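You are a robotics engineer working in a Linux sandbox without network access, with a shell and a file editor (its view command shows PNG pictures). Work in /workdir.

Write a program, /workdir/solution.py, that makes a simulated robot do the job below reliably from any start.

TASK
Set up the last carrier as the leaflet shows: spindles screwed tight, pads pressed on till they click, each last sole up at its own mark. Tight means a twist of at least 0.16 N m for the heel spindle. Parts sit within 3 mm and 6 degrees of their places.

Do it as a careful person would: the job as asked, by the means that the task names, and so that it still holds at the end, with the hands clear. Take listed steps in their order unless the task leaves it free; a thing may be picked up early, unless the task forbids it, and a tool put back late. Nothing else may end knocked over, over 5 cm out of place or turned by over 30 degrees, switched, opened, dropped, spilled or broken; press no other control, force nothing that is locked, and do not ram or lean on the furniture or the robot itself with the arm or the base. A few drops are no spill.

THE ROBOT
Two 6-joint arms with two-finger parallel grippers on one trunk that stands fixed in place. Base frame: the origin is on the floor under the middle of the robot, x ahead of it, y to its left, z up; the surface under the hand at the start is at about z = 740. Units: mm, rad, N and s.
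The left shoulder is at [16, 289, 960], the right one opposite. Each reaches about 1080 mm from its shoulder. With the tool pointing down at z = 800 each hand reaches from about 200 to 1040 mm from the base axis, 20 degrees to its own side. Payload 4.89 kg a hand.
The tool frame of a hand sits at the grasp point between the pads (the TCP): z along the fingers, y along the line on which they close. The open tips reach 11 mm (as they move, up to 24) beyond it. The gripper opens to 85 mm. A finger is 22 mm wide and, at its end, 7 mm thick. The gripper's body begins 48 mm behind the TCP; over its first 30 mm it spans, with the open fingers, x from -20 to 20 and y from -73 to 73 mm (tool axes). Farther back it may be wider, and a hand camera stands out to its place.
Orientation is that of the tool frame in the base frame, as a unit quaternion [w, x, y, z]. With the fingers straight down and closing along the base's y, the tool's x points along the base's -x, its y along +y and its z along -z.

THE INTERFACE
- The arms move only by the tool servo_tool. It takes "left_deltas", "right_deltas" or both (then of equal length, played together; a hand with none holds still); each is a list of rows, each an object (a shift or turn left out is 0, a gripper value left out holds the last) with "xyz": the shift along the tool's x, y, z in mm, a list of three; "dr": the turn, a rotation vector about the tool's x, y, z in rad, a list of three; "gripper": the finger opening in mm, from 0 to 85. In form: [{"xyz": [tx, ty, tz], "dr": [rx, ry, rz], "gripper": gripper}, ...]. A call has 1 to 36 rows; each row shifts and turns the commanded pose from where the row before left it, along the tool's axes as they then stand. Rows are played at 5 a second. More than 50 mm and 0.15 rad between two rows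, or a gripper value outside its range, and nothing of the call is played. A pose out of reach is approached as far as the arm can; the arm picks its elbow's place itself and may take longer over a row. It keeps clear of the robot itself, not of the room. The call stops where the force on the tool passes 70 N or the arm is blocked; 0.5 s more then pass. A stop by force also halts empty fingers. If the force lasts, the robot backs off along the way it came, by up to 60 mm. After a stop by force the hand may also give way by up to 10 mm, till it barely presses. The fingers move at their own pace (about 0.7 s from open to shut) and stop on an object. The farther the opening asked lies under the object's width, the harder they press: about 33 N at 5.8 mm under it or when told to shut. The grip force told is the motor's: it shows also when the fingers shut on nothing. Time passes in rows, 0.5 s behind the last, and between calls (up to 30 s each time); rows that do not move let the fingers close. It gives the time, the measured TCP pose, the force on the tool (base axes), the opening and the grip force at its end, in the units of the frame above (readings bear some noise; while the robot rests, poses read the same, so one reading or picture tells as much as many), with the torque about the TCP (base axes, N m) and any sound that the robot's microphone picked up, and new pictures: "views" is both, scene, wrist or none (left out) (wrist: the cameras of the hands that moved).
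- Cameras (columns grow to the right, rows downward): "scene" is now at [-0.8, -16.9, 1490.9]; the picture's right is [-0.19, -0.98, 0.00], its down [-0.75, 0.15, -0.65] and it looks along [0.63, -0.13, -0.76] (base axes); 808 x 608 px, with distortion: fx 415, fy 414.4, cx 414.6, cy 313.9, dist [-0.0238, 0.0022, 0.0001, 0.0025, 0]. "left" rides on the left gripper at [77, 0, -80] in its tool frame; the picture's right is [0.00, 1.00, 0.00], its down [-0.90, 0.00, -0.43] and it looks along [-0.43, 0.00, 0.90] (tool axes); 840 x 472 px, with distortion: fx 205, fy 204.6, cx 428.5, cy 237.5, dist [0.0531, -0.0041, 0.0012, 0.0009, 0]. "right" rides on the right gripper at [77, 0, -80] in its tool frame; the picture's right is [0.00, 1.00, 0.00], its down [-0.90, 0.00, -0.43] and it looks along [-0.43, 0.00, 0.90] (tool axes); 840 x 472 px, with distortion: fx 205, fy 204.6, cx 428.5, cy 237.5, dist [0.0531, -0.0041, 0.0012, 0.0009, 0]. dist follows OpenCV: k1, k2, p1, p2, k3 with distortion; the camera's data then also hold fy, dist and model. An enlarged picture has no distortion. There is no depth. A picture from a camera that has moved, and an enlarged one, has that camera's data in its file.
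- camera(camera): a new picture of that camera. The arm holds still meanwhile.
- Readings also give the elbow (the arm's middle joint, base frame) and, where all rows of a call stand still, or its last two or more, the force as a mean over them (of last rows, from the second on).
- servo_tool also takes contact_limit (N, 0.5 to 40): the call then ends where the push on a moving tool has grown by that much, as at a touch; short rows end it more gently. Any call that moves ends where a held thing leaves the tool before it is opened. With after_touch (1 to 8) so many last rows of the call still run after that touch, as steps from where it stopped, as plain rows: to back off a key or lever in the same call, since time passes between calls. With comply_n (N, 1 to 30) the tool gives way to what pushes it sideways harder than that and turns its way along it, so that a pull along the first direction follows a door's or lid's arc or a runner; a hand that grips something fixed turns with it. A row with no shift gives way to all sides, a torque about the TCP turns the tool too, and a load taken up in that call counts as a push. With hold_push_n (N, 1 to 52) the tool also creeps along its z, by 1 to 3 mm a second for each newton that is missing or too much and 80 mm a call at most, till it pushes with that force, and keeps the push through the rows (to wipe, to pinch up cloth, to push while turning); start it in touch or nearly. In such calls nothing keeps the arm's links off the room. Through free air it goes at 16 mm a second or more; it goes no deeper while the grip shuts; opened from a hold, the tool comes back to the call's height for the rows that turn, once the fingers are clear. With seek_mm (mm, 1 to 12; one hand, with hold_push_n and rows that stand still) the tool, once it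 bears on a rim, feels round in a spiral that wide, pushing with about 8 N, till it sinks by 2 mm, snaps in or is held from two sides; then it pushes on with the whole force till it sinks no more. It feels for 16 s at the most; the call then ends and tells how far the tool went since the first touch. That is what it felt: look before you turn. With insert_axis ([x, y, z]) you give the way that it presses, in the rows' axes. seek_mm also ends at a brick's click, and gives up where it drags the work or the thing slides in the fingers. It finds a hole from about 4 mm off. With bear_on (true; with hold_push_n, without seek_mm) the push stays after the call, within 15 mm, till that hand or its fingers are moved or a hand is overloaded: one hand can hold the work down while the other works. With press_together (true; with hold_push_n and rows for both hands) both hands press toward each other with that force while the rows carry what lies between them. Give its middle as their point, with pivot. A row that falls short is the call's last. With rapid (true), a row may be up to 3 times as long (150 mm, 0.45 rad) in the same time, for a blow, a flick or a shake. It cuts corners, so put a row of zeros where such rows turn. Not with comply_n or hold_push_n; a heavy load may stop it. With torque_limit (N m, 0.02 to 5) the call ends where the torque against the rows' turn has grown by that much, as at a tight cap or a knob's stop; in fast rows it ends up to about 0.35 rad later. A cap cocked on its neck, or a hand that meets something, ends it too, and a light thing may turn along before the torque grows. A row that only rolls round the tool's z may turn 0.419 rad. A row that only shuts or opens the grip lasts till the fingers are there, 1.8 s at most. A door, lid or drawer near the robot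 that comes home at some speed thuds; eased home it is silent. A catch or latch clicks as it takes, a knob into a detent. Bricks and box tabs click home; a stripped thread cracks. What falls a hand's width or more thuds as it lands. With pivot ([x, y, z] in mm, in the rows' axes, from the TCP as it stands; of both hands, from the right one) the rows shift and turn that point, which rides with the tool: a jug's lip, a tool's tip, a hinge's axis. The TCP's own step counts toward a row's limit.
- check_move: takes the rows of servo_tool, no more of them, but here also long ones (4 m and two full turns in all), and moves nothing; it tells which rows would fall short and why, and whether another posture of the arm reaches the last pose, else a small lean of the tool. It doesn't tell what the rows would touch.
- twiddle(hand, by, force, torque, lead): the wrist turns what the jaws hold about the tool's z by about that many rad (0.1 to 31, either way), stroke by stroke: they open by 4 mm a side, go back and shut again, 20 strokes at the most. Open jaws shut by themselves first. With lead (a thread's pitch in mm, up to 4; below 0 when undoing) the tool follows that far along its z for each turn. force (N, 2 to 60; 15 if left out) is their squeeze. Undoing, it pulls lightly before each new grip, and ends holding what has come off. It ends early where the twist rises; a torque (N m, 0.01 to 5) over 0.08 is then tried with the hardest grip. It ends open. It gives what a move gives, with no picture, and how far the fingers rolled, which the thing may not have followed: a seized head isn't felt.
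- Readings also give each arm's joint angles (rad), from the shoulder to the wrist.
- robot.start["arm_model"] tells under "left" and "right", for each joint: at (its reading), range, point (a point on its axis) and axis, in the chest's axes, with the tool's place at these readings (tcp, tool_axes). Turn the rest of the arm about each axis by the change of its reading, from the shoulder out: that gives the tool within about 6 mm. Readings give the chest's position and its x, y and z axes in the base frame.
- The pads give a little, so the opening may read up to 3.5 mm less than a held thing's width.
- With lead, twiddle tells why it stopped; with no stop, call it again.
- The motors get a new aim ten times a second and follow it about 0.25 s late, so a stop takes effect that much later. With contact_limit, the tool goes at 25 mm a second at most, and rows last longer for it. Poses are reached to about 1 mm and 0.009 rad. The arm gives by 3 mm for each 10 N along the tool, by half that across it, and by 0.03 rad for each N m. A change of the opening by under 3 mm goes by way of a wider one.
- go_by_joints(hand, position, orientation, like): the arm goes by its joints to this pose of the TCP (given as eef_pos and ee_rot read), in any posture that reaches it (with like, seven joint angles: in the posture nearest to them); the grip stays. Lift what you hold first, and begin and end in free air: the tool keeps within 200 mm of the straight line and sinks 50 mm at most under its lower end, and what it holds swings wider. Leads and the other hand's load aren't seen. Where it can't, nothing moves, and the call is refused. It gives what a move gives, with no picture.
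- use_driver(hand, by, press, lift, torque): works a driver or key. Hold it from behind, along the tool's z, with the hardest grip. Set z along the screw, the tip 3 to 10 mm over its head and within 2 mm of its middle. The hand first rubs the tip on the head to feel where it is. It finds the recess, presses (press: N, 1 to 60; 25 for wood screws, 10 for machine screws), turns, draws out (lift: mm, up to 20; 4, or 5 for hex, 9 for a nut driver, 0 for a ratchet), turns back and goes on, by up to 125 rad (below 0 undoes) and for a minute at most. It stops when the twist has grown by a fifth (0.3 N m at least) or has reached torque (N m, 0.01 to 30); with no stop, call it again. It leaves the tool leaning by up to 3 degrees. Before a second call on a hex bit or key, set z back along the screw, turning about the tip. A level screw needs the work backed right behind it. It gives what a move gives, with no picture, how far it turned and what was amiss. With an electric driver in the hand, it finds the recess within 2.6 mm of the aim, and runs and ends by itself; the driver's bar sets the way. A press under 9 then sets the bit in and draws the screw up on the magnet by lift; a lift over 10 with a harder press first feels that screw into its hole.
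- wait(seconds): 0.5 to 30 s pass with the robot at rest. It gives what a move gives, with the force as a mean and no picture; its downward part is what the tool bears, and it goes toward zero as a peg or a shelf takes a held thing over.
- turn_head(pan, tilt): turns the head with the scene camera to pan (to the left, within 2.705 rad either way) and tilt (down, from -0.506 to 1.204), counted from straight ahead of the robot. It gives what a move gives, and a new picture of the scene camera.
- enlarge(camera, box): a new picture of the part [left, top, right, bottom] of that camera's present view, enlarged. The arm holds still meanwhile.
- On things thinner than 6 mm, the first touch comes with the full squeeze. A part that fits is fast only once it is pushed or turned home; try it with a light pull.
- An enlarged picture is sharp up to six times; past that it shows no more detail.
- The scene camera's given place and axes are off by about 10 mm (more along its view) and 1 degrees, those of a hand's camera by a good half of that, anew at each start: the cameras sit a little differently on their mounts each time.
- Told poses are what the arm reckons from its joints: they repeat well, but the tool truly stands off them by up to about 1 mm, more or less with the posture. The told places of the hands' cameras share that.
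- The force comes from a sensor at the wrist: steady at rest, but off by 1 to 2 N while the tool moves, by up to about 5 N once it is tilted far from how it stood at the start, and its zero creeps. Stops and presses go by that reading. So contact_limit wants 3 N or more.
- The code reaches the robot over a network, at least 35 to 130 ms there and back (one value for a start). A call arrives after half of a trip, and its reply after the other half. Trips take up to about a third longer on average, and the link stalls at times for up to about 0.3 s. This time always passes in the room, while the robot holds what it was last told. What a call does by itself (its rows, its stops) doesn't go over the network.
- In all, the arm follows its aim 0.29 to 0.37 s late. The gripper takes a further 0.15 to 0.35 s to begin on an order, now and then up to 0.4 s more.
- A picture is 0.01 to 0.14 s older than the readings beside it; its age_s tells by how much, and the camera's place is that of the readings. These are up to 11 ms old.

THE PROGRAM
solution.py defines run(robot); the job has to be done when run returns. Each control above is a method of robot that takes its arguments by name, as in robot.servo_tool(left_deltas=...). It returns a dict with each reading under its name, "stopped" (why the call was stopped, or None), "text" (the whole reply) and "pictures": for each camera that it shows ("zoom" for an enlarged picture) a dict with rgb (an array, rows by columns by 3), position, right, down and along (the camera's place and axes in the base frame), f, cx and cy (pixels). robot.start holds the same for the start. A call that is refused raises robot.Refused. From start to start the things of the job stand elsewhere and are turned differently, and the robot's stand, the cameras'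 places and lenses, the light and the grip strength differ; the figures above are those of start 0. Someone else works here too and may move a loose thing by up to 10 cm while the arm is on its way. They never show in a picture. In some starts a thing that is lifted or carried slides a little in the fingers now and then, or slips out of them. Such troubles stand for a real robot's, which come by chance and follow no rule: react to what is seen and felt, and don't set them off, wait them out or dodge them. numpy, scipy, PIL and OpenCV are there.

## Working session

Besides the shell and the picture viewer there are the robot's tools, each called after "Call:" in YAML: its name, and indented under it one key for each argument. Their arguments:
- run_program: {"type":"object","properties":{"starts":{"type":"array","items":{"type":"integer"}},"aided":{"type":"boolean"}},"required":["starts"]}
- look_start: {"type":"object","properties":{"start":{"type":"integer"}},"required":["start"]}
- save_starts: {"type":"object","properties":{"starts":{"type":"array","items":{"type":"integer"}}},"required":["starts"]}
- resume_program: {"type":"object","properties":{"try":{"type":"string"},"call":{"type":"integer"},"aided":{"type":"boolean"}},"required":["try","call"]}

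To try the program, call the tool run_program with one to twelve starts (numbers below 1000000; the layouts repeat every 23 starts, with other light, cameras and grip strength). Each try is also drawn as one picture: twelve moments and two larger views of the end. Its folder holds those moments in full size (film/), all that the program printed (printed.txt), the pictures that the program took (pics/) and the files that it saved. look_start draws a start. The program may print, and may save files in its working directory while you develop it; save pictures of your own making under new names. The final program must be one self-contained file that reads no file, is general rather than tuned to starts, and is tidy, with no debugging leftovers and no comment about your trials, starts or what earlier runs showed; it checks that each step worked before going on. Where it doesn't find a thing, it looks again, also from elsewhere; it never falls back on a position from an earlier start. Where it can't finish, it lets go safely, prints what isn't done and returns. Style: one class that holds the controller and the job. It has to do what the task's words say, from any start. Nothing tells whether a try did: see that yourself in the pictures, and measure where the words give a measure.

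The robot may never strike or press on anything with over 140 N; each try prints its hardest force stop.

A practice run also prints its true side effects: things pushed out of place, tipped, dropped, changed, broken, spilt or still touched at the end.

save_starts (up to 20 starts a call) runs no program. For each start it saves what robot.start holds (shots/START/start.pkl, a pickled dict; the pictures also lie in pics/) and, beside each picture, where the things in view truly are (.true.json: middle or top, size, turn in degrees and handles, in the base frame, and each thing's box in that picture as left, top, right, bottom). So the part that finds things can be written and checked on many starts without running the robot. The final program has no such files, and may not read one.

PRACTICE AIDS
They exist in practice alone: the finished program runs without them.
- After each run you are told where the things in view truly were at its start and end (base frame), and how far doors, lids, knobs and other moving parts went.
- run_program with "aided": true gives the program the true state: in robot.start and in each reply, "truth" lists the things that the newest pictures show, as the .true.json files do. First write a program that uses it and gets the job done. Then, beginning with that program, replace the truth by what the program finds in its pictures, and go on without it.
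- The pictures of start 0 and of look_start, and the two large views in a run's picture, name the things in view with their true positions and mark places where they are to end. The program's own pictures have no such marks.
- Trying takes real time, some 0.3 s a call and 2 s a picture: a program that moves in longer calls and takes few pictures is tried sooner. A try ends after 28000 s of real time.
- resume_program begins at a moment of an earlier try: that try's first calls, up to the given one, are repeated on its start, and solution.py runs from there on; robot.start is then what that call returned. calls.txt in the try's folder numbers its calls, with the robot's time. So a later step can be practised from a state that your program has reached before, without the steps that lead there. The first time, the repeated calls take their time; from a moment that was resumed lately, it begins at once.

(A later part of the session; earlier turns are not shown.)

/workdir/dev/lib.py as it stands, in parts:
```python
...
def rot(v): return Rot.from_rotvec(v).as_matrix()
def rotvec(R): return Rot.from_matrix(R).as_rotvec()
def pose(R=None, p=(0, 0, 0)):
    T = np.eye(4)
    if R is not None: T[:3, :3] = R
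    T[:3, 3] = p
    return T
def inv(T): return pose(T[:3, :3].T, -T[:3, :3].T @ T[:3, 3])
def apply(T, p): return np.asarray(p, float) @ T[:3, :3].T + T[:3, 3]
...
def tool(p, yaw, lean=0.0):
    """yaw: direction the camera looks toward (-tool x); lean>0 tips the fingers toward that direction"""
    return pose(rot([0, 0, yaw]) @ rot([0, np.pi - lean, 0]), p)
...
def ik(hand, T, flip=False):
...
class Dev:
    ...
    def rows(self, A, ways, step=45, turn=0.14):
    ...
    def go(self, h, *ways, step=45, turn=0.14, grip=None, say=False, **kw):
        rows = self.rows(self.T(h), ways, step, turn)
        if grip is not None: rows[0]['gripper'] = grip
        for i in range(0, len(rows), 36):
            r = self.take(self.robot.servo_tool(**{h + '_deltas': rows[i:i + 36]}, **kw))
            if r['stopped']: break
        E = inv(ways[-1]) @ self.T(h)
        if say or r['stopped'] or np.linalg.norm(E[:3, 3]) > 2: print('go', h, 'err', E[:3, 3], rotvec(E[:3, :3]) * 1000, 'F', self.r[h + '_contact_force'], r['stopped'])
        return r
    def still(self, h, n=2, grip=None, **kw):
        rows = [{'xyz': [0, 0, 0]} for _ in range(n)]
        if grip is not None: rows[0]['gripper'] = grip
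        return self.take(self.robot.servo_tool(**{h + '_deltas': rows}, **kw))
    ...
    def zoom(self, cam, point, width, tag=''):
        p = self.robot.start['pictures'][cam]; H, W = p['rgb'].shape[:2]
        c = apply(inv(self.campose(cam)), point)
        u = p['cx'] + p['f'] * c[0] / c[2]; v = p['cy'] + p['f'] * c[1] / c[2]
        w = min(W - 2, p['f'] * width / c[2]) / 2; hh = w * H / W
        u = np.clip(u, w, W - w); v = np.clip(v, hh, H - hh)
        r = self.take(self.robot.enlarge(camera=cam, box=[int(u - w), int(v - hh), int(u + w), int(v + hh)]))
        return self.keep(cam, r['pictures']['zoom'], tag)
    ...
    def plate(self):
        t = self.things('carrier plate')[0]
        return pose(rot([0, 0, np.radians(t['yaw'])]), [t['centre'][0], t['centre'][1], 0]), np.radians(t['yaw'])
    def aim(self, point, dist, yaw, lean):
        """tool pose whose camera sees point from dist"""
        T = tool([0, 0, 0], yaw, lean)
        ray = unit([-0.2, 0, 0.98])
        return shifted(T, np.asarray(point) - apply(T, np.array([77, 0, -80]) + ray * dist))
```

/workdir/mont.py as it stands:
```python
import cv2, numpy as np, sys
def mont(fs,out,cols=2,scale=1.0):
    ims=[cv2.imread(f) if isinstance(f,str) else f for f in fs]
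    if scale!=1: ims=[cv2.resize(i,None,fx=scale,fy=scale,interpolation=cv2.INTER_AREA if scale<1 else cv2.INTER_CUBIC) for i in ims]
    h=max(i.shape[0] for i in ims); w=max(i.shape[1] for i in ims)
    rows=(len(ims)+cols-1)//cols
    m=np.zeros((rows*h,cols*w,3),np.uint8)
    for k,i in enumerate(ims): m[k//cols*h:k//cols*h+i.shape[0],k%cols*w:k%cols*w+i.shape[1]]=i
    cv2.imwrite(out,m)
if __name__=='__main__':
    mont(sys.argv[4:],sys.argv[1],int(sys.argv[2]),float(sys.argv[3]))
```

View /workdir/pics/a.png

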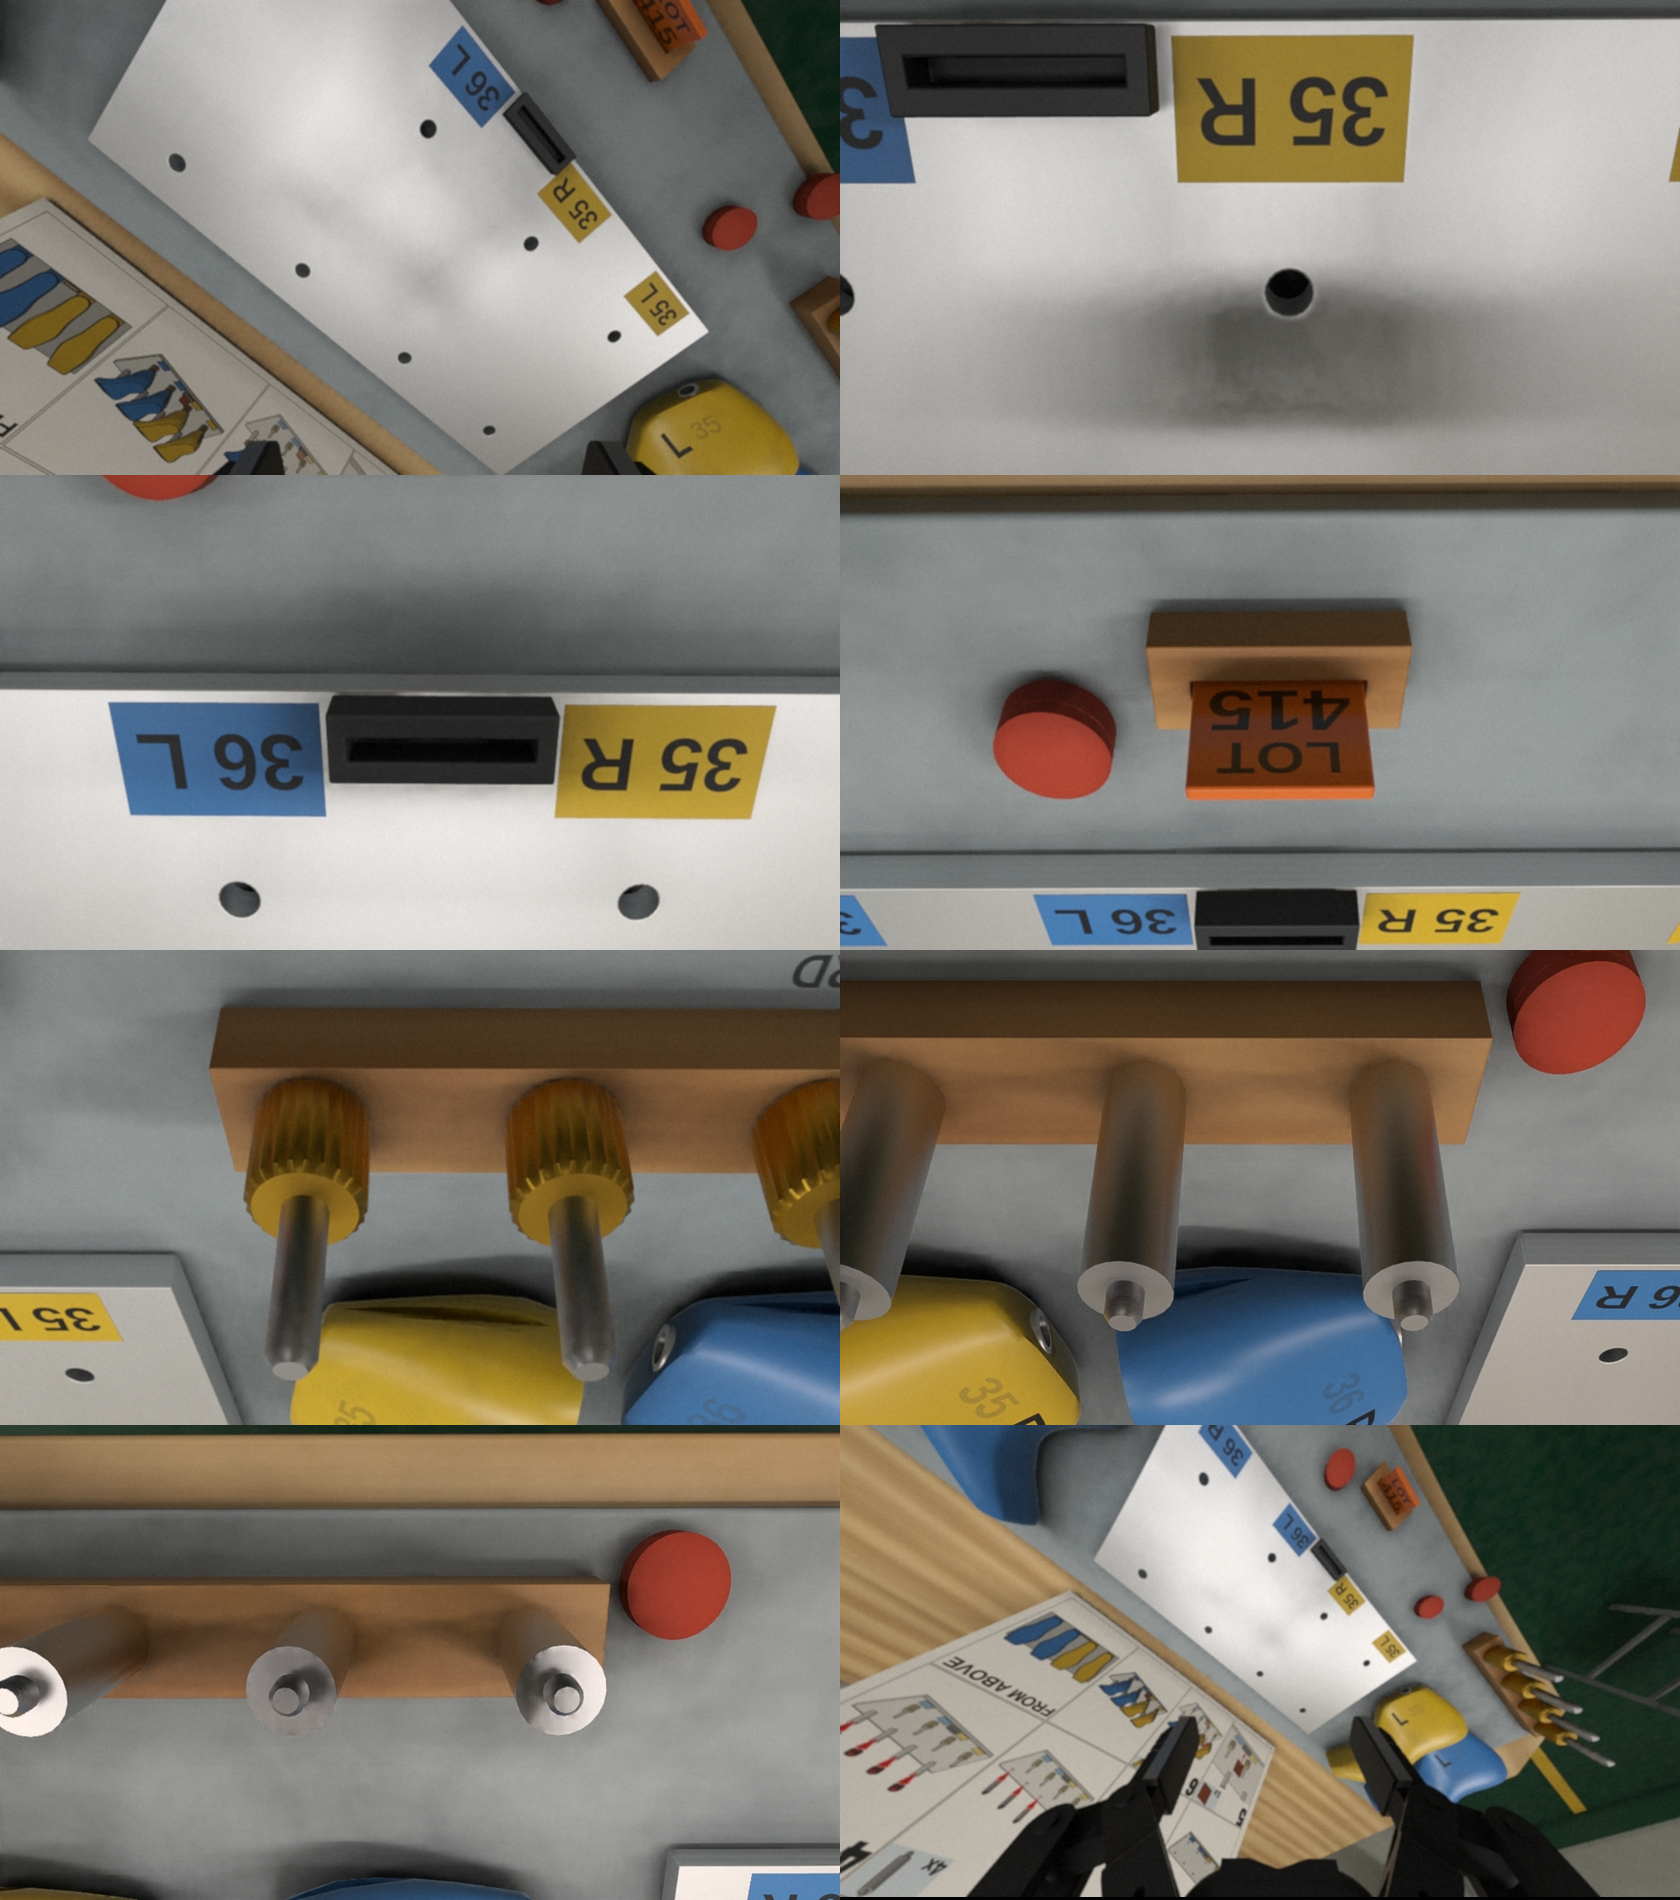

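```bash
cd /workdir; python3 mont.py pics/a.png 2 1 $(ls runs/004_start2/pics/*zoom.png | sed -n '12,17p')
```

```text
(no output)
```

View /workdir/pics/a.png

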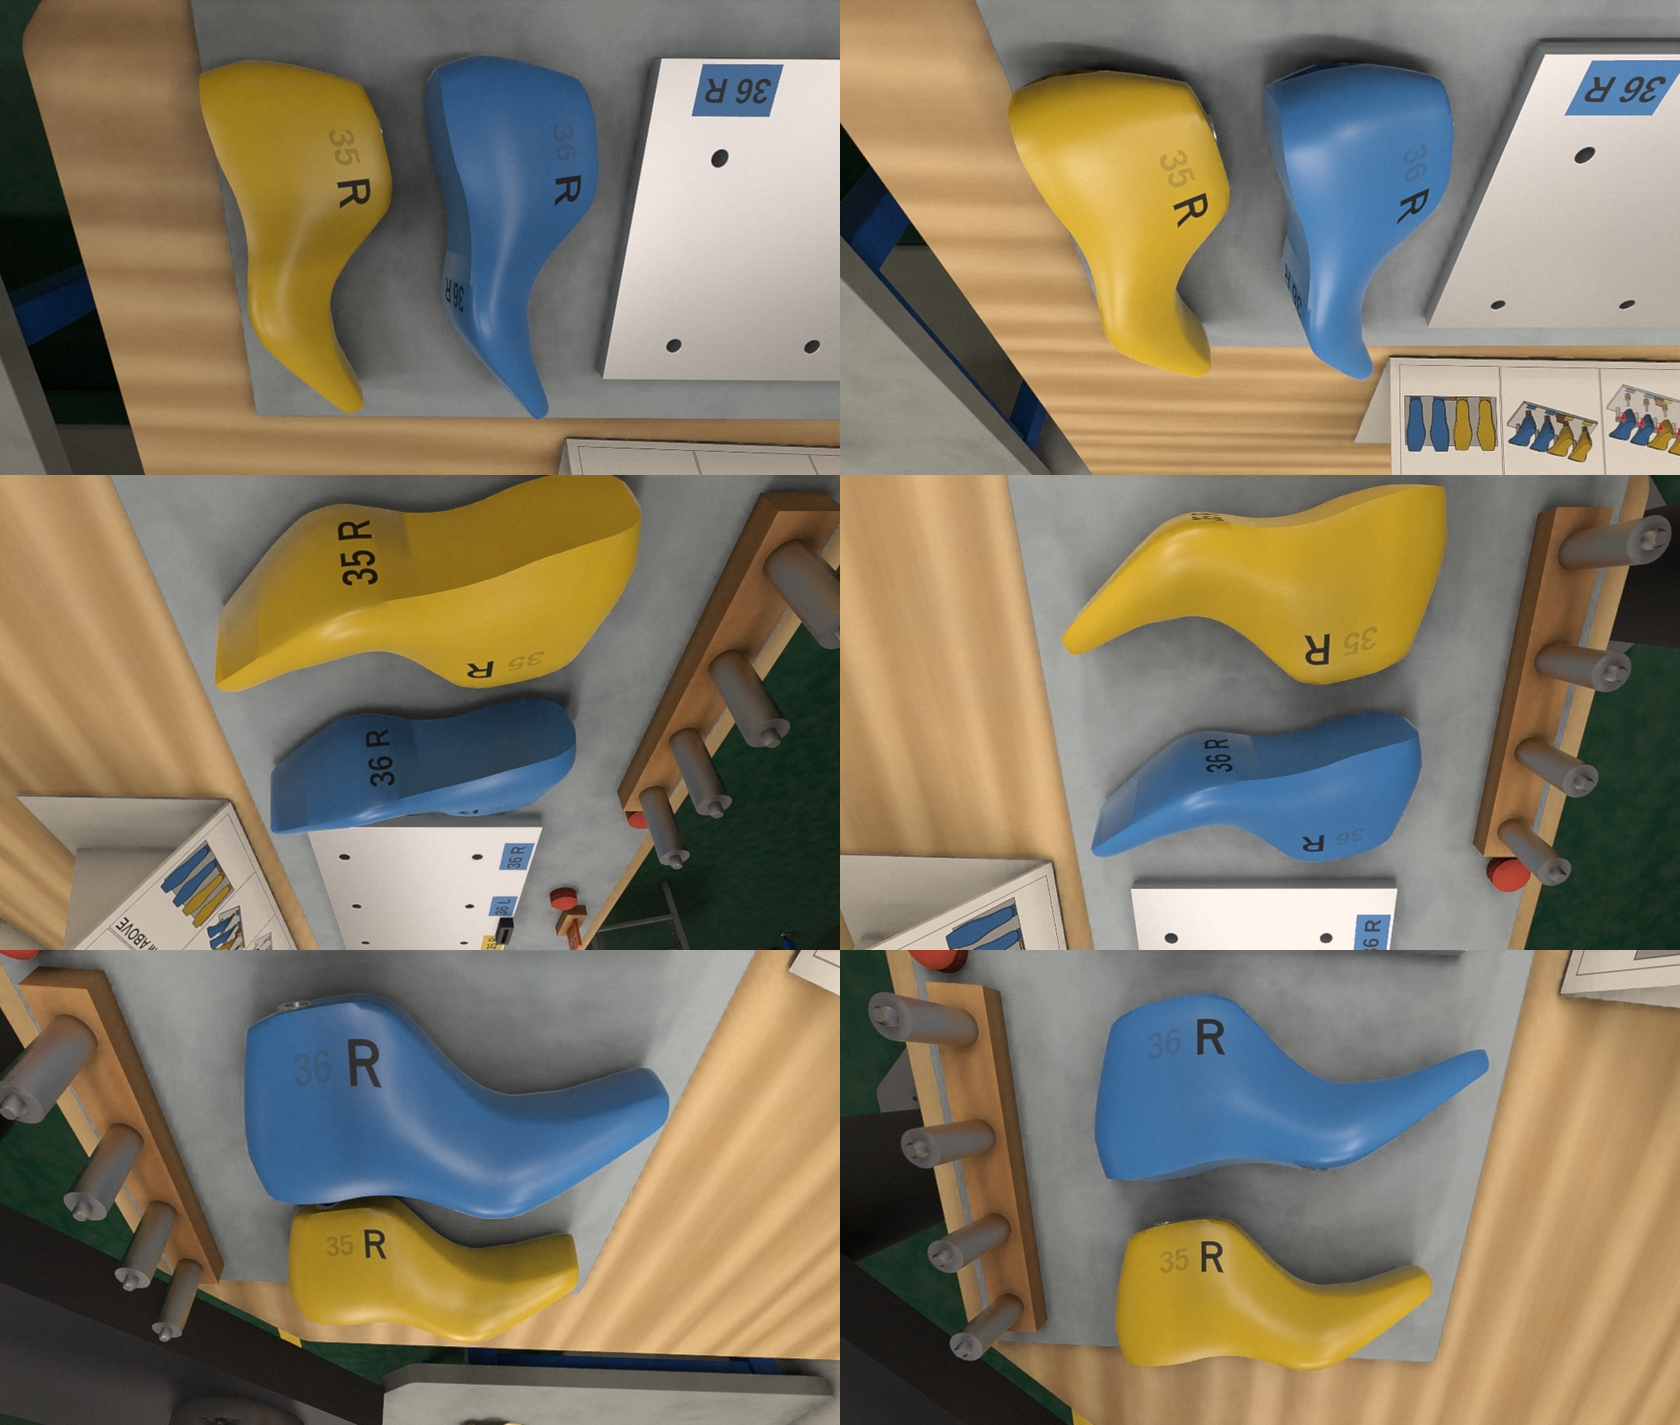

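```bash
cd /workdir; cat > dev/an.py <<'EOF'
import sys, glob; sys.path.insert(0,'/workdir/dev'); sys.path.insert(0,'/workdir')
from lib import *
from mont import mont
from scipy.optimize import least_squares
def load(run): return [pickle.load(open(f,'rb')) for f in sorted(glob.glob(f'/workdir/runs/{run}*/shot_*.pkl'))]
def camT(p):
    R=np.array([p['right'],p['down'],p['along']]).T; U,_,V=np.linalg.svd(R); return pose(U@V,p['position'])
def delta(x): return pose(rot(x[3:6]),x[:3])
def project(p,C,X):
    c=apply(inv(C),X); x=c[...,0]/c[...,2]; y=c[...,1]/c[...,2]
    if 'dist' in p:
        k1,k2,p1,p2,k3=p['dist']; r2=x*x+y*y; f=1+k1*r2+k2*r2*r2+k3*r2**3
        x,y=x*f+2*p1*x*y+p2*(r2+2*x*x), y*f+p1*(r2+2*y*y)+2*p2*x*y
    return np.stack([p['cx']+p['f']*x,p['cy']+p.get('fy',p['f'])*y],-1)
def rays(p,C,uv):
    K=np.array([[p['f'],0,p['cx']],[0,p.get('fy',p['f']),p['cy']],[0,0,1]])
    n=cv2.undistortPointsIter(np.asarray(uv,float).reshape(-1,1,2),K,np.array(p.get('dist',np.zeros(5))),None,None,(3,40,1e-6)).reshape(-1,2)
    return np.c_[n,np.ones(len(n))]@C[:3,:3].T
def onplane(p,C,uv,z):
    r=rays(p,C,uv); return C[:3,3]+r*((z-C[2,3])/r[:,2])[:,None]
def rectify(p,C,P,z,box,s):
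    xs=np.arange(box[0],box[2],1/s); ys=np.arange(box[3],box[1],-1/s)
    X,Y=np.meshgrid(xs,ys); uv=project(p,C,apply(P,np.stack([X,Y,np.full_like(X,z)],-1))).astype(np.float32)
    return cv2.remap(p['rgb'],uv[...,0],uv[...,1],cv2.INTER_CUBIC)
def plateT(truth):
    t=[t for t in truth if t['name']=='carrier plate'][0]
    return pose(rot([0,0,np.radians(t['yaw'])]),[t['centre'][0],t['centre'][1],0])
def bgr(a): return np.ascontiguousarray(a[...,::-1])
EOF
cat > dev/a1.py <<'EOF'
from an import *
S=load('004'); P=plateT(S[0]['truth'])
for s in S[:3]: print({k:v for k,v in s['pic'].items() if k!='rgb'}); print(inv(s['left'])@camT(s['pic']))
for s in S[:10]:
    p=s['pic']; C=camT(p); g=cv2.GaussianBlur(p['rgb'].max(2).astype(np.float32),(0,0),0.7)
    bg=cv2.morphologyEx(g,cv2.MORPH_CLOSE,np.ones((31,31)))
    n,l,st,c=cv2.connectedComponentsWithStats((g<0.6*bg).astype(np.uint8))
    X=apply(inv(P),onplane(p,C,c[1:],761))
    ok=(abs(X[:,0])<190)&(X[:,1]>-66)&(X[:,1]<100)&(st[1:,4]>8)
    print(np.round(X[ok][np.argsort(X[ok][:,0]+1000*(X[ok][:,1]>0))][:,:2],1).tolist())
EOF
cd dev; python3 a1.py
```

```text
{'position': array([ 629.1,  -67.7, 1056. ]), 'right': array([-0.,  1., -0.]), 'down': array([0.9 , 0.  , 0.43]), 'along': array([ 0.43, -0.  , -0.9 ]), 'f': 205.0, 'cx': 428.5, 'cy': 237.5, 'fy': 204.6, 'dist': array([ 0.05, -0.  ,  0.  ,  0.  ,  0.  ]), 'model': 'radial', 'age_s': 0.039}
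[[  0.    -0.9   -0.43  77.5 ]
 [  1.     0.    -0.     0.1 ]
 [  0.    -0.43   0.9  -79.9 ]
 [  0.     0.     0.     1.  ]]
{'position': array([ 629. ,  -67.6, 1056. ]), 'right': array([-0.,  1., -0.]), 'down': array([0.9 , 0.  , 0.43]), 'along': array([ 0.43, -0.  , -0.9 ]), 'f': 407.5, 'cx': 421.8, 'cy': 335.0, 'age_s': 0.039}
[[  0.    -0.9   -0.43  77.6 ]
 [  1.     0.    -0.     0.2 ]
 [  0.    -0.43   0.9  -79.9 ]
 [  0.     0.     0.     1.  ]]
{'position': array([ 656.8, -119.1, 1054.4]), 'right': array([-0.84,  0.54, -0.  ]), 'down': array([0.49, 0.76, 0.43]), 'along': array([ 0.23,  0.36, -0.9 ]), 'f': 205.0, 'cx': 428.5, 'cy': 237.5, 'fy': 204.6, 'dist': array([ 0.05, -0.  ,  0.  ,  0.  ,  0.  ]), 'model': 'radial', 'age_s': 0.042}
[[  0.    -0.9   -0.43  77.32]
 [  1.     0.    -0.     0.82]
 [  0.    -0.43   0.9  -79.76]
 [  0.     0.     0.     1.  ]]
[[-164.9, -52.5], [-59.1, -51.9], [46.2, -51.2], [151.2, -50.2], [-165.0, 79.6], [-59.9, 80.6], [45.1, 81.1], [149.9, 81.7]]
[[-165.4, -52.6], [-59.6, -51.7], [45.8, -51.0], [-165.7, 79.9], [-60.4, 80.7], [44.7, 81.2], [149.7, 81.8]]
[[-161.5, -58.8], [-56.3, -58.3], [48.3, -57.5], [153.8, -57.0], [-161.9, 73.2], [-57.3, 73.9], [47.5, 74.9], [152.4, 75.5]]
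[[-162.3, -59.5], [-57.1, -58.7], [48.2, -57.9], [149.1, -58.2], [-162.5, 72.6], [-57.7, 73.6], [47.1, 74.5]]
[[-156.8, -46.9], [-51.3, -46.0], [53.8, -45.3], [158.7, -44.6], [-158.0, 86.1], [-52.3, 86.4], [52.8, 86.8], [157.6, 87.8]]
[[-156.4, -45.5], [-51.5, -45.7], [53.7, -44.8], [158.7, -44.1], [-158.2, 86.3], [-52.5, 87.1], [52.9, 87.7], [157.9, 88.4]]
[[-163.5, -47.1], [-57.2, -46.5], [49.2, -45.3], [155.0, -44.4], [-164.5, 86.4], [48.1, 88.2], [153.8, 89.1]]
[[-164.0, -46.9], [-57.5, -46.0], [48.9, -45.1], [154.9, -44.3], [-165.0, 87.4], [-58.7, 87.6], [47.7, 88.7], [153.7, 89.3]]
[[-161.6, -48.5], [-56.2, -47.7], [48.6, -47.1], [153.2, -46.1], [-162.4, 83.9], [-57.0, 84.2], [47.8, 85.0], [152.0, 85.1]]
[[-161.7, -48.2], [-56.3, -47.3], [48.7, -46.6], [153.3, -45.8], [-162.4, 84.5], [-57.1, 85.1], [47.8, 85.4], [152.4, 86.0]]
```

```bash
cd /workdir/dev; cat > a2.py <<'EOF'
from an import *
S=load('004'); P0=plateT(S[0]['truth'])
H=np.array([[x,y,0] for y in (-50.5,81.5) for x in (-157.5,-52.5,52.5,157.5)])
obs=[]
for k,s in enumerate(S[:10]):
    p=s['pic']; C=camT(p); g=cv2.GaussianBlur(p['rgb'].max(2).astype(np.float32),(0,0),0.6)
    bg=cv2.morphologyEx(g,cv2.MORPH_CLOSE,np.ones((31,31)))
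    n,l,st,c=cv2.connectedComponentsWithStats((g<0.65*bg).astype(np.uint8))
    X=apply(inv(P0),onplane(p,C,c[1:],761))
    for j,h in enumerate(H):
        d=np.linalg.norm(X[:,:2]-h[:2],axis=1); i=d.argmin()
        x,y,w,hh,a=st[i+1]
        if d[i]<14 and a>8 and x>0 and y>0 and x+w<840 and y+hh<472: obs.append((k,j,c[i+1]))
def res(x,free):
    D=delta(x[:6]); P=P0@pose(rot([0,0,x[9]]),[x[6],x[7],761+x[8]])
    HH=H*[1+x[10]*free,1+x[11]*free,1]
    return np.concatenate([project(S[k]['pic'],camT(S[k]['pic'])@D,apply(P,HH[j]))-uv for k,j,uv in obs])
for free in (1,0):
    r=least_squares(res,np.zeros(12),args=(free,),loss='soft_l1',f_scale=0.5); print(r.x[:3],r.x[3:6]*1000,r.x[6:9],r.x[9:]*1000,r.fun.std())
    for k in range(10): print(k,np.array([r.fun[2*i:2*i+2] for i,o in enumerate(obs) if o[0]==k]).mean(0),end='; ')
    print()
x=r.x; D=delta(x[:6]); P=P0@pose(rot([0,0,x[9]]),[x[6],x[7],0]); pickle.dump((D,P,761+x[8]),open('cal004.pkl','wb'))
im=[rectify(S[k]['pic'],camT(S[k]['pic'])@D,P,761+x[8],(-220,-120,220,120),3) for k in (3,5)]
for i in im:
    for gx in range(-200,201,50): cv2.line(i,((gx+220)*3,0),((gx+220)*3,720),(255,0,255),1)
    for gy in range(-100,101,50): cv2.line(i,(0,(120-gy)*3),(1320,(120-gy)*3),(255,0,255),1)
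mont([bgr(i) for i in im],'../pics/a.png',1)
EOF
python3 a2.py
```

```text
[-2.37 -6.41  1.25] [-0.47 -5.93 -0.34] [ 0.48 -2.11  1.37] [  5.47 -16.   -14.33] 0.22571460077720876
0 [-0.01  0.14]; 1 [-0.33 -0.2 ]; 2 [0.17 0.37]; 3 [-0.05 -0.02]; 4 [0.3  0.22]; 5 [-0.04 -0.05]; 6 [0.05 0.25]; 7 [-0.2  -0.14]; 8 [0.09 0.26]; 9 [ 0.24 -0.26]; 
[-2.39 -5.3  -3.17] [-0.08 -5.99 -0.22] [ 0.46 -2.12  1.31] [5.34 0.   0.  ] 0.24205903543924706
0 [-0.02  0.15]; 1 [-0.32 -0.19]; 2 [0.16 0.35]; 3 [-0.07  0.02]; 4 [0.29 0.22]; 5 [-0.05 -0.1 ]; 6 [0.04 0.25]; 7 [-0.21 -0.13]; 8 [0.1  0.25]; 9 [ 0.25 -0.29]; 
```

View /workdir/pics/a.png

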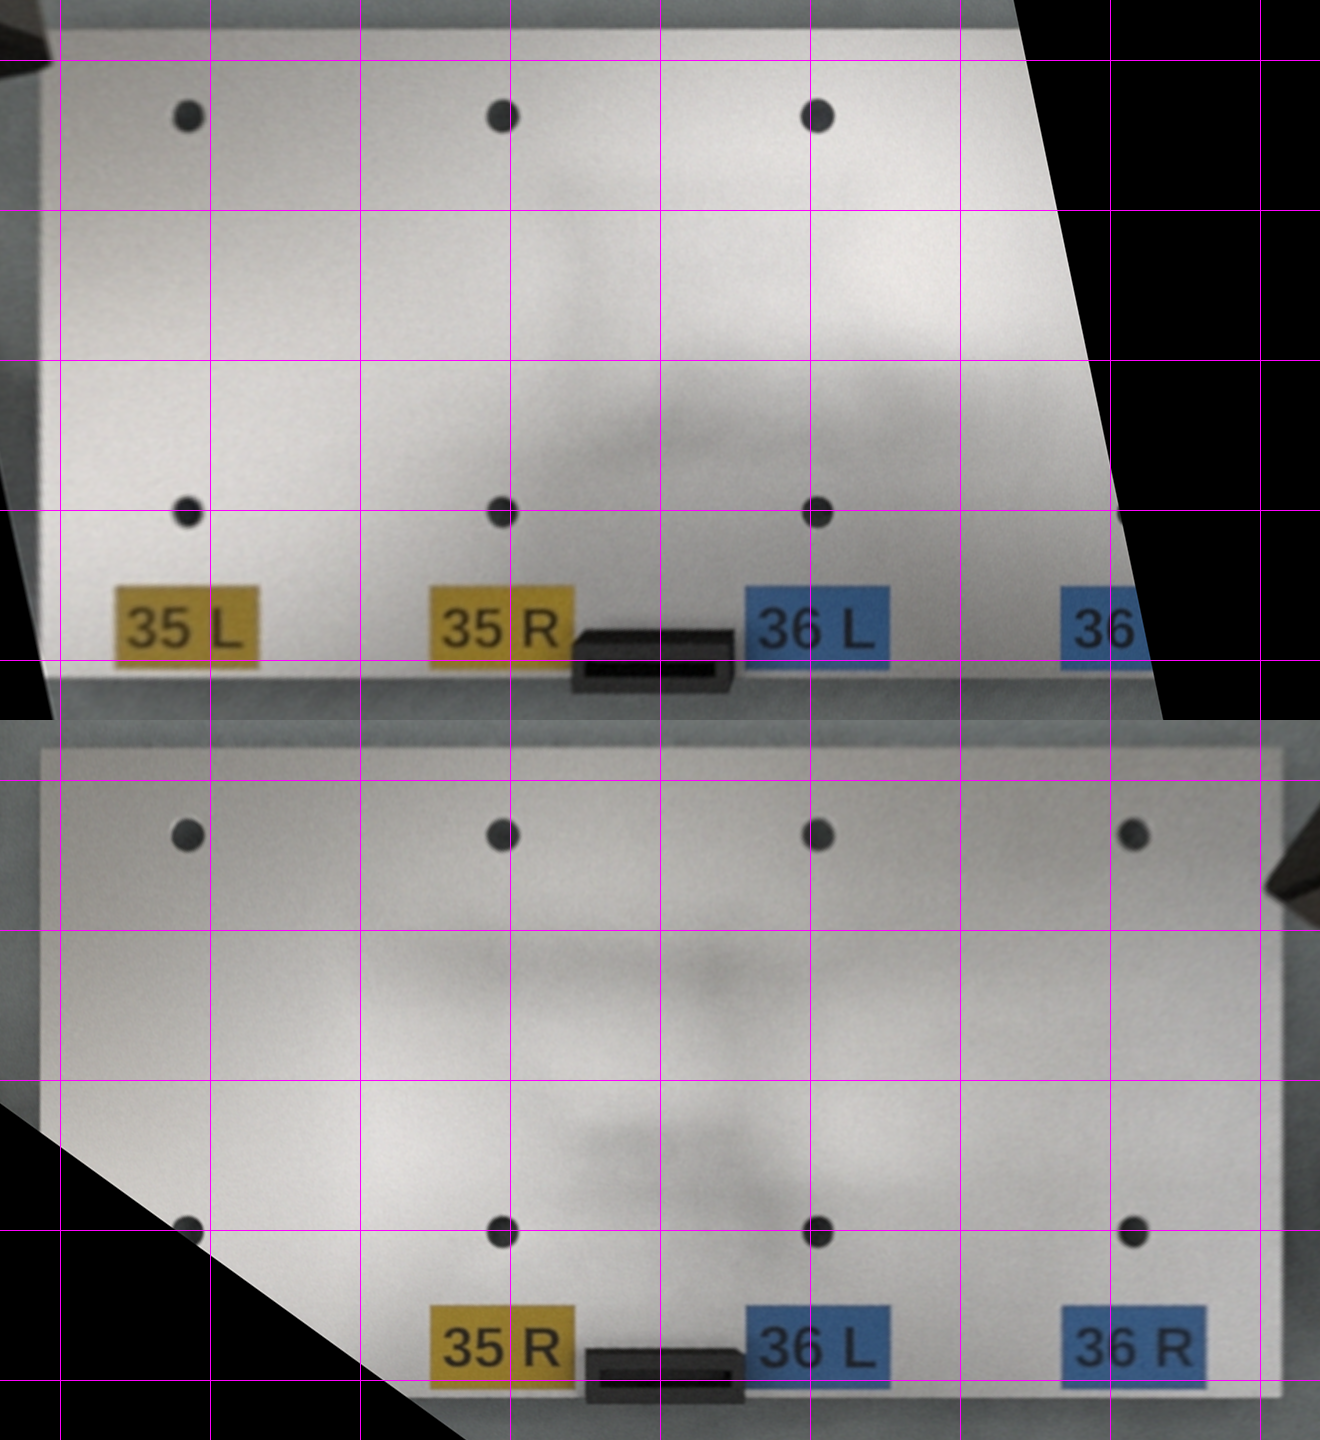

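```bash
cd /workdir; python3 - <<'EOF'
s=open('dev/lib.py').read()
s=s.replace("""        if grip is not None: rows[0]['gripper'] = grip
        for i in range(0, len(rows), 36):""","""        if grip is not None: rows[0]['gripper'] = grip
        if 'contact_limit' not in kw: rows += [{'xyz': [0, 0, 0]}] * 2
        for i in range(0, len(rows), 36):""")
s=s.replace("""    def still(self""","""    def fine(self, h, T, n=3):
        for i in range(n):
            E = inv(T) @ self.T(h)
            if np.linalg.norm(E[:3, 3]) < 0.3 and np.linalg.norm(rotvec(E[:3, :3])) < 0.003: break
            self.go(h, T)
        E = inv(T) @ self.T(h); print('fine', i, E[:3, 3], rotvec(E[:3, :3]) * 1000)
    def still(self""")
open('dev/lib.py','w').write(s)
EOF
cat > dev/e2.py <<'EOF'
def run(robot):
    d = Dev(robot); P, yaw = d.plate()
    d.go('right', tool([400, -550, 1100], -0.3), say=True)
    for h, c, views in (('left', (-50, 0, 761), ((200, -0.78, 0), (420, -0.78, 0), (260, 0.78, 0), (260, -2.0, 0), (260, -0.3, 0.6), (260, 0.9, 0.5))),
                        ('right', (50, 0, 761), ((200, -0.78, 0), (420, -0.78, 0), (260, 0.78, 0), (260, 2.2, 0), (260, 0.3, 0.6), (260, -0.9, 0.5)))):
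        for dist, y, lean in views:
            T = d.aim(apply(P, c), dist, y, lean); print(ik(h, T))
            if ik(h, T) is None: continue
            d.go(h, T, say=True)
            if dist == 200 or lean == 0.6:
                for i in range(3): d.go(h, T, say=True)
            d.zoom(h, apply(P, (0, 10, 761)), 700, 'plate')
        if h == 'left':
            for name, pt, y, lean in (('spindle', (-290, -182, 800), -0.78, 0.9), ('spindle', (-290, -182, 800), -0.78, 0.2), ('tag', (0, -182, 780), -0.78, 0.9), ('tag', (0, -182, 780), 0.5, 0.5), ('slot', (0, -98, 770), -0.78, 0.7), ('slot', (0, -98, 770), -0.78, -0.1)):
                T = d.aim(apply(P, pt), 230, y, lean)
                d.go('left', T, say=True); d.zoom('left', apply(P, pt), 200, name)
            d.go('left', tool([450, 500, 1100], 0.3), say=True)
    for name, pt, y, lean in (('post', (290, -182, 810), 0.6, 0.3), ('post', (290, -182, 810), -0.78, 0.8), ('post', (290, -182, 810), -0.78, 0.1)):
        T = d.aim(apply(P, pt), 230, y, lean); print(ik('right', T))
        d.go('right', T, say=True); d.zoom('right', apply(P, pt), 220, name)
    for y, lean in ((-0.78, 0), (-0.78, 0.8), (0.0, 0.5), (0.78, 0.7), (0.78, 0), (1.6, 0.3), (2.3, 0.1), (0.78, -0.3), (-0.78, -0.3), (-1.6, 0.7), (-2.3, 0.7), (-2.3, 0.0)):
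        T = d.aim(apply(P, (345, 0, 780)), 340, y, lean); print(ik('right', T))
        d.go('right', T); d.zoom('right', apply(P, (345, 0, 780)), 620, 'lasts')
EOF
cat dev/lib.py dev/e2.py > solution.py
```

```text
(no output)
```

Call:
run_program:
  starts: [2]
  aided: true

```text
start 2: the program ran to its end; ended at 119 s after 80 calls; force stops 0; side effects: none; picture: runs/005_start2/film.png
truly, at the start (base frame, mm): carrier plate middle [690.0, -68.0, 763.0], turned -135.0 degrees; toe post middle [378.0, -123.0, 799.0], turned -135.0 degrees; left-foot yellow last middle [892.0, 127.0, 779.0], turned -53.0 degrees; toe post middle [335.0, -166.0, 799.0], turned -135.0 degrees; right-foot yellow last middle [403.0, -362.0, 779.0], turned -37.0 degrees; toe post middle [293.0, -208.0, 799.0], turned -135.0 degrees; left-foot blue last middle [984.0, 218.0, 779.0], turned -53.0 degrees; toe post middle [250.0, -250.0, 799.0], turned -135.0 degrees; right-foot blue last middle [496.0, -269.0, 779.0], turned -37.0 degrees; lot tag middle [561.0, 61.0, 774.0], turned -135.0 degrees; heel spindle middle [873.0, 372.0, 800.0], turned -135.0 degrees; toe pad middle [660.0, 206.0, 757.0], turned 66.0 degrees; heel spindle middle [830.0, 329.0, 800.0], turned -135.0 degrees; toe pad middle [681.0, 148.0, 757.0], turned 176.0 degrees; heel spindle middle [788.0, 287.0, 800.0], turned -135.0 degrees; toe pad middle [536.0, 4.0, 757.0], turned 124.0 degrees
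truly, at the end (base frame, mm): carrier plate middle [690.0, -68.0, 763.0], turned -135.0 degrees; toe post middle [378.0, -123.0, 799.0], turned -135.0 degrees; left-foot yellow last middle [892.0, 127.0, 779.0], turned -53.0 degrees; toe post middle [335.0, -166.0, 799.0], turned -135.0 degrees; right-foot yellow last middle [403.0, -362.0, 779.0], turned -37.0 degrees; toe post middle [293.0, -208.0, 799.0], turned -135.0 degrees; left-foot blue last middle [984.0, 218.0, 779.0], turned -53.0 degrees; toe post middle [250.0, -250.0, 799.0], turned -135.0 degrees; right-foot blue last middle [496.0, -269.0, 779.0], turned -37.0 degrees; lot tag middle [561.0, 61.0, 774.0], turned -135.0 degrees; heel spindle middle [873.0, 372.0, 800.0], turned -135.0 degrees; toe pad middle [660.0, 206.0, 757.0], turned 66.0 degrees; heel spindle middle [830.0, 329.0, 800.0], turned -135.0 degrees; toe pad middle [681.0, 148.0, 757.0], turned 176.0 degrees; heel spindle middle [788.0, 287.0, 800.0], turned -135.0 degrees; toe pad middle [536.0, 4.0, 757.0], turned 124.0 degrees
.39 -2.75] F [-0.5, 0.1, 0.2] None
go left err [-0.44  0.26  1.23] [ 3.66  3.44 -0.68] F [-1.3, -0.2, 0.6] None
go left err [ 0.41 -0.48 -0.45] [-2.99 -4.81  4.35] F [-1.3, 0.1, -0.1] None
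go left err [-0.09 -0.08  1.33] [-3.82  2.37  2.51] F [-1.1, -0.5, 1.3] None
go left err [-0.11 -0.61 -0.49] [ 0.93 -6.68  0.06] F [-1.6, 0.2, -0.4] None
go left err [-0.62 -0.18  0.98] [-0.65  4.06  2.92] F [-0.2, 0.0, 0.6] None
go left err [ 2.18  0.05 -0.3 ] [ 3.66  2.57 -1.04] F [-1.3, -0.7, 0.3] None
[0.24 0.58 1.51 2.1  1.57 1.02]
go right err [-0.69  0.79 -1.84] [-4.79  4.13  4.04] F [-0.6, 0.1, 0.3] None
go right err [-0.9   0.44 -1.14] [0.76 1.85 4.04] F [-0.5, 0.3, -0.1] None
go right err [ 0.1  -0.26  0.16] [ 0.76  1.85 -4.88] F [-0.2, 0.0, 0.4] None
go right err [0.87 0.1  0.46] [-2.28 -5.55  1.43] F [-0.3, 0.3, 0.0] None
[0.3  0.4  1.21 1.61 1.57 1.08]
go right err [-0.76 -0.17 -0.18] [2.28 5.55 1.43] F [-0.5, 0.3, -0.2] None
[ 0.31  0.55  1.4   1.95  1.57 -0.47]
go right err [-0.53 -0.99  0.25] [ 8.16  1.19 -4.04] F [-1.2, 0.3, 0.1] None
[ 0.33  0.49  1.5   1.99  1.57 -1.87]
go right err [-0.28  0.32  0.35] [ 1.78 -0.91 -3.56] F [0.2, 0.5, -0.1] None
[ 0.28  0.28  2.19  3.07  1.56 -0.01]
go right err [ 0.19  0.51 -0.19] [-0.28  2.02  5.93] F [-1.4, 0.2, -1.5] None
go right err [-0.19 -0.17  0.19] [-2.23 -6.27 -4.44] F [-1.5, -0.1, -1.5] None
go right err [-0.24 -0.17  0.1 ] [-0.28  2.02  5.93] F [-1.4, 0.1, -1.6] None
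go right err [ 0.29  0.57 -0.38] [ 1.9   7.09 -5.1 ] F [-1.5, -0.1, -1.6] None
[0.55 0.52 1.57 2.16 2.07 1.44]
go right err [-0.3   0.41  0.33] [-1.76 -1.71  1.89] F [-0.5, 0.0, -0.1] None
[ 0.36 -0.34  2.45  2.4   1.5  -0.23]
go right err [ 0.63 -0.17 -0.17] [-0.92 -7.27  4.63] F [-0.7, 0.2, -1.1] None
[1.04 0.13 2.15 2.03 2.34 1.92]
go right err [ 0.39 -0.17 -0.52] [-0.18  1.19 -7.22] F [-0.4, -0.2, 0.2] None
[ 0.43 -0.15  2.21  2.1   1.66  1.21]
go right err [-0.11 -0.5   0.14] [-1.52 -3.32 -3.29] F [-0.6, 0.1, 0.2] None
[-0.08 -0.23  2.05  1.83  1.57  0.7 ]
[ 0.84 -0.12  2.37  2.2   2.37  1.64]
[-0.18 -0.94  2.61  2.16  1.49 -0.16]
[-1.34 -0.92  2.52  1.19  0.99 -2.24]
go right err [-48.68  52.81  18.01] [299.15 120.66 420.57] F [-1.8, -0.7, -1.5] None
[-0.05 -0.22  2.05  1.83  1.57 -0.83]
[-0.43 -0.26  2.09  1.7   1.3  -2.04]
[-0.14 -0.19  2.01  1.74  1.51 -2.44]
[ 0.16  0.12  1.73  1.6   1.74 -0.6 ]
[-0.28  0.01  1.84  1.59  1.43  0.49]
[0.58 0.27 1.72 1.55 2.13 2.31]
[0.32 0.52 1.32 1.21 1.9  2.73]
[-0.09 -0.26  2.08  1.82  1.57  2.21]
```

```bash
cd /workdir/dev; cat > a3.py <<'EOF'
from an import *
S=load('005'); P0=plateT(S[0]['truth'])
H=np.array([[x,y,0] for y in (-52.5,78.5) for x in (-156,-52,52,156)])
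cal={}
for hand in ('left','right'):
    obs=[]
    for k,s in enumerate(S):
        if s['tag']!='plate' or s['cam']!=hand: continue
        p=s['pic']; C=camT(p); g=cv2.GaussianBlur(p['rgb'].max(2).astype(np.float32),(0,0),0.6)
        bg=cv2.morphologyEx(g,cv2.MORPH_CLOSE,np.ones((31,31)))
        n,l,st,c=cv2.connectedComponentsWithStats((g<0.65*bg).astype(np.uint8))
        X=apply(inv(P0),onplane(p,C,c[1:],761))
        for j,h in enumerate(H):
            d=np.linalg.norm(X[:,:2]-h[:2],axis=1); i=d.argmin()
            x,y,w,hh,a=st[i+1]
            if d[i]<14 and a>8 and x>0 and y>0 and x+w<840 and y+hh<472: obs.append((k,j,c[i+1]))
    def res(x,free):
        D=delta(x[:6]); P=P0@pose(rot([0,0,x[9]]),[x[6],x[7],761+x[8]])
        HH=H*[1+x[10]*free,1+x[11]*free,1]
        return np.concatenate([project(S[k]['pic'],camT(S[k]['pic'])@D,apply(P,HH[j]))-uv for k,j,uv in obs])
    for free in (1,0):
        r=least_squares(res,np.zeros(12),args=(free,),loss='soft_l1',f_scale=0.5); print(hand,len(obs),r.x[:3],r.x[3:6]*1000,r.x[6:9],r.x[9:]*1000,r.fun.std())
    x=r.x; cal[hand]=(delta(x[:6]),P0@pose(rot([0,0,x[9]]),[x[6],x[7],0]),761+x[8])
pickle.dump(cal,open('cal005.pkl','wb'))
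def rect_vertical(s,y0,box,sc):
    D,P,z=cal[s['cam']]; Q=P@pose(rot([np.pi/2,0,0]),[0,y0,z-761])
    im=rectify(s['pic'],camT(s['pic'])@D,Q,0,box,sc).copy()
    for gx in range(int(box[0]//10+1)*10,box[2],10): cv2.line(im,((gx-box[0])*sc,0),((gx-box[0])*sc,8),(255,0,255),1); cv2.putText(im,str(gx),((gx-box[0])*sc-12,20),0,0.35,(255,255,255))
    for gy in range(int(box[1]//10+1)*10,box[3],10): cv2.line(im,(0,(box[3]-gy)*sc),(im.shape[1],(box[3]-gy)*sc),(255,0,255),1); cv2.putText(im,str(gy),(0,(box[3]-gy)*sc),0,0.35,(255,255,255))
    return bgr(im)
by=lambda t:[s for s in S if s['tag']==t]
mont([rect_vertical(by('spindle')[0],-182.5,(-340,740,-240,860),5),rect_vertical(by('post')[1],-182.5,(240,740,340,860),5),rect_vertical(by('tag')[0],-184.5,(-50,740,50,860),5),rect_vertical(by('spindle')[1],-182.5,(-340,740,-240,860),5),rect_vertical(by('post')[2],-182.5,(240,740,340,860),5),rect_vertical(by('slot')[1],-99.5,(-50,740,50,860),5)],'../pics/a.png',3)
EOF
python3 a3.py
```

```text
left 41 [-2.39 -5.61 -0.79] [ 0.9  -6.5   1.85] [0.47 0.29 1.56] [ 3.16 -0.16 -0.72] 0.22552373771494091
left 41 [-2.38 -5.6  -0.87] [ 0.87 -6.57  1.98] [0.49 0.28 1.56] [3. 0. 0.] 0.2263580083376
right 45 [ 0.05 -5.18 -0.07] [ 3.26 -3.54  1.37] [ 1.33  1.24 -0.72] [ 2.23 -0.72 -1.18] 0.19791546300122254
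right 45 [ 0.02 -5.15 -0.28] [ 3.23 -3.4   1.15] [ 1.29  1.23 -0.73] [2.49 0.   0.  ] 0.20012007014472855
```

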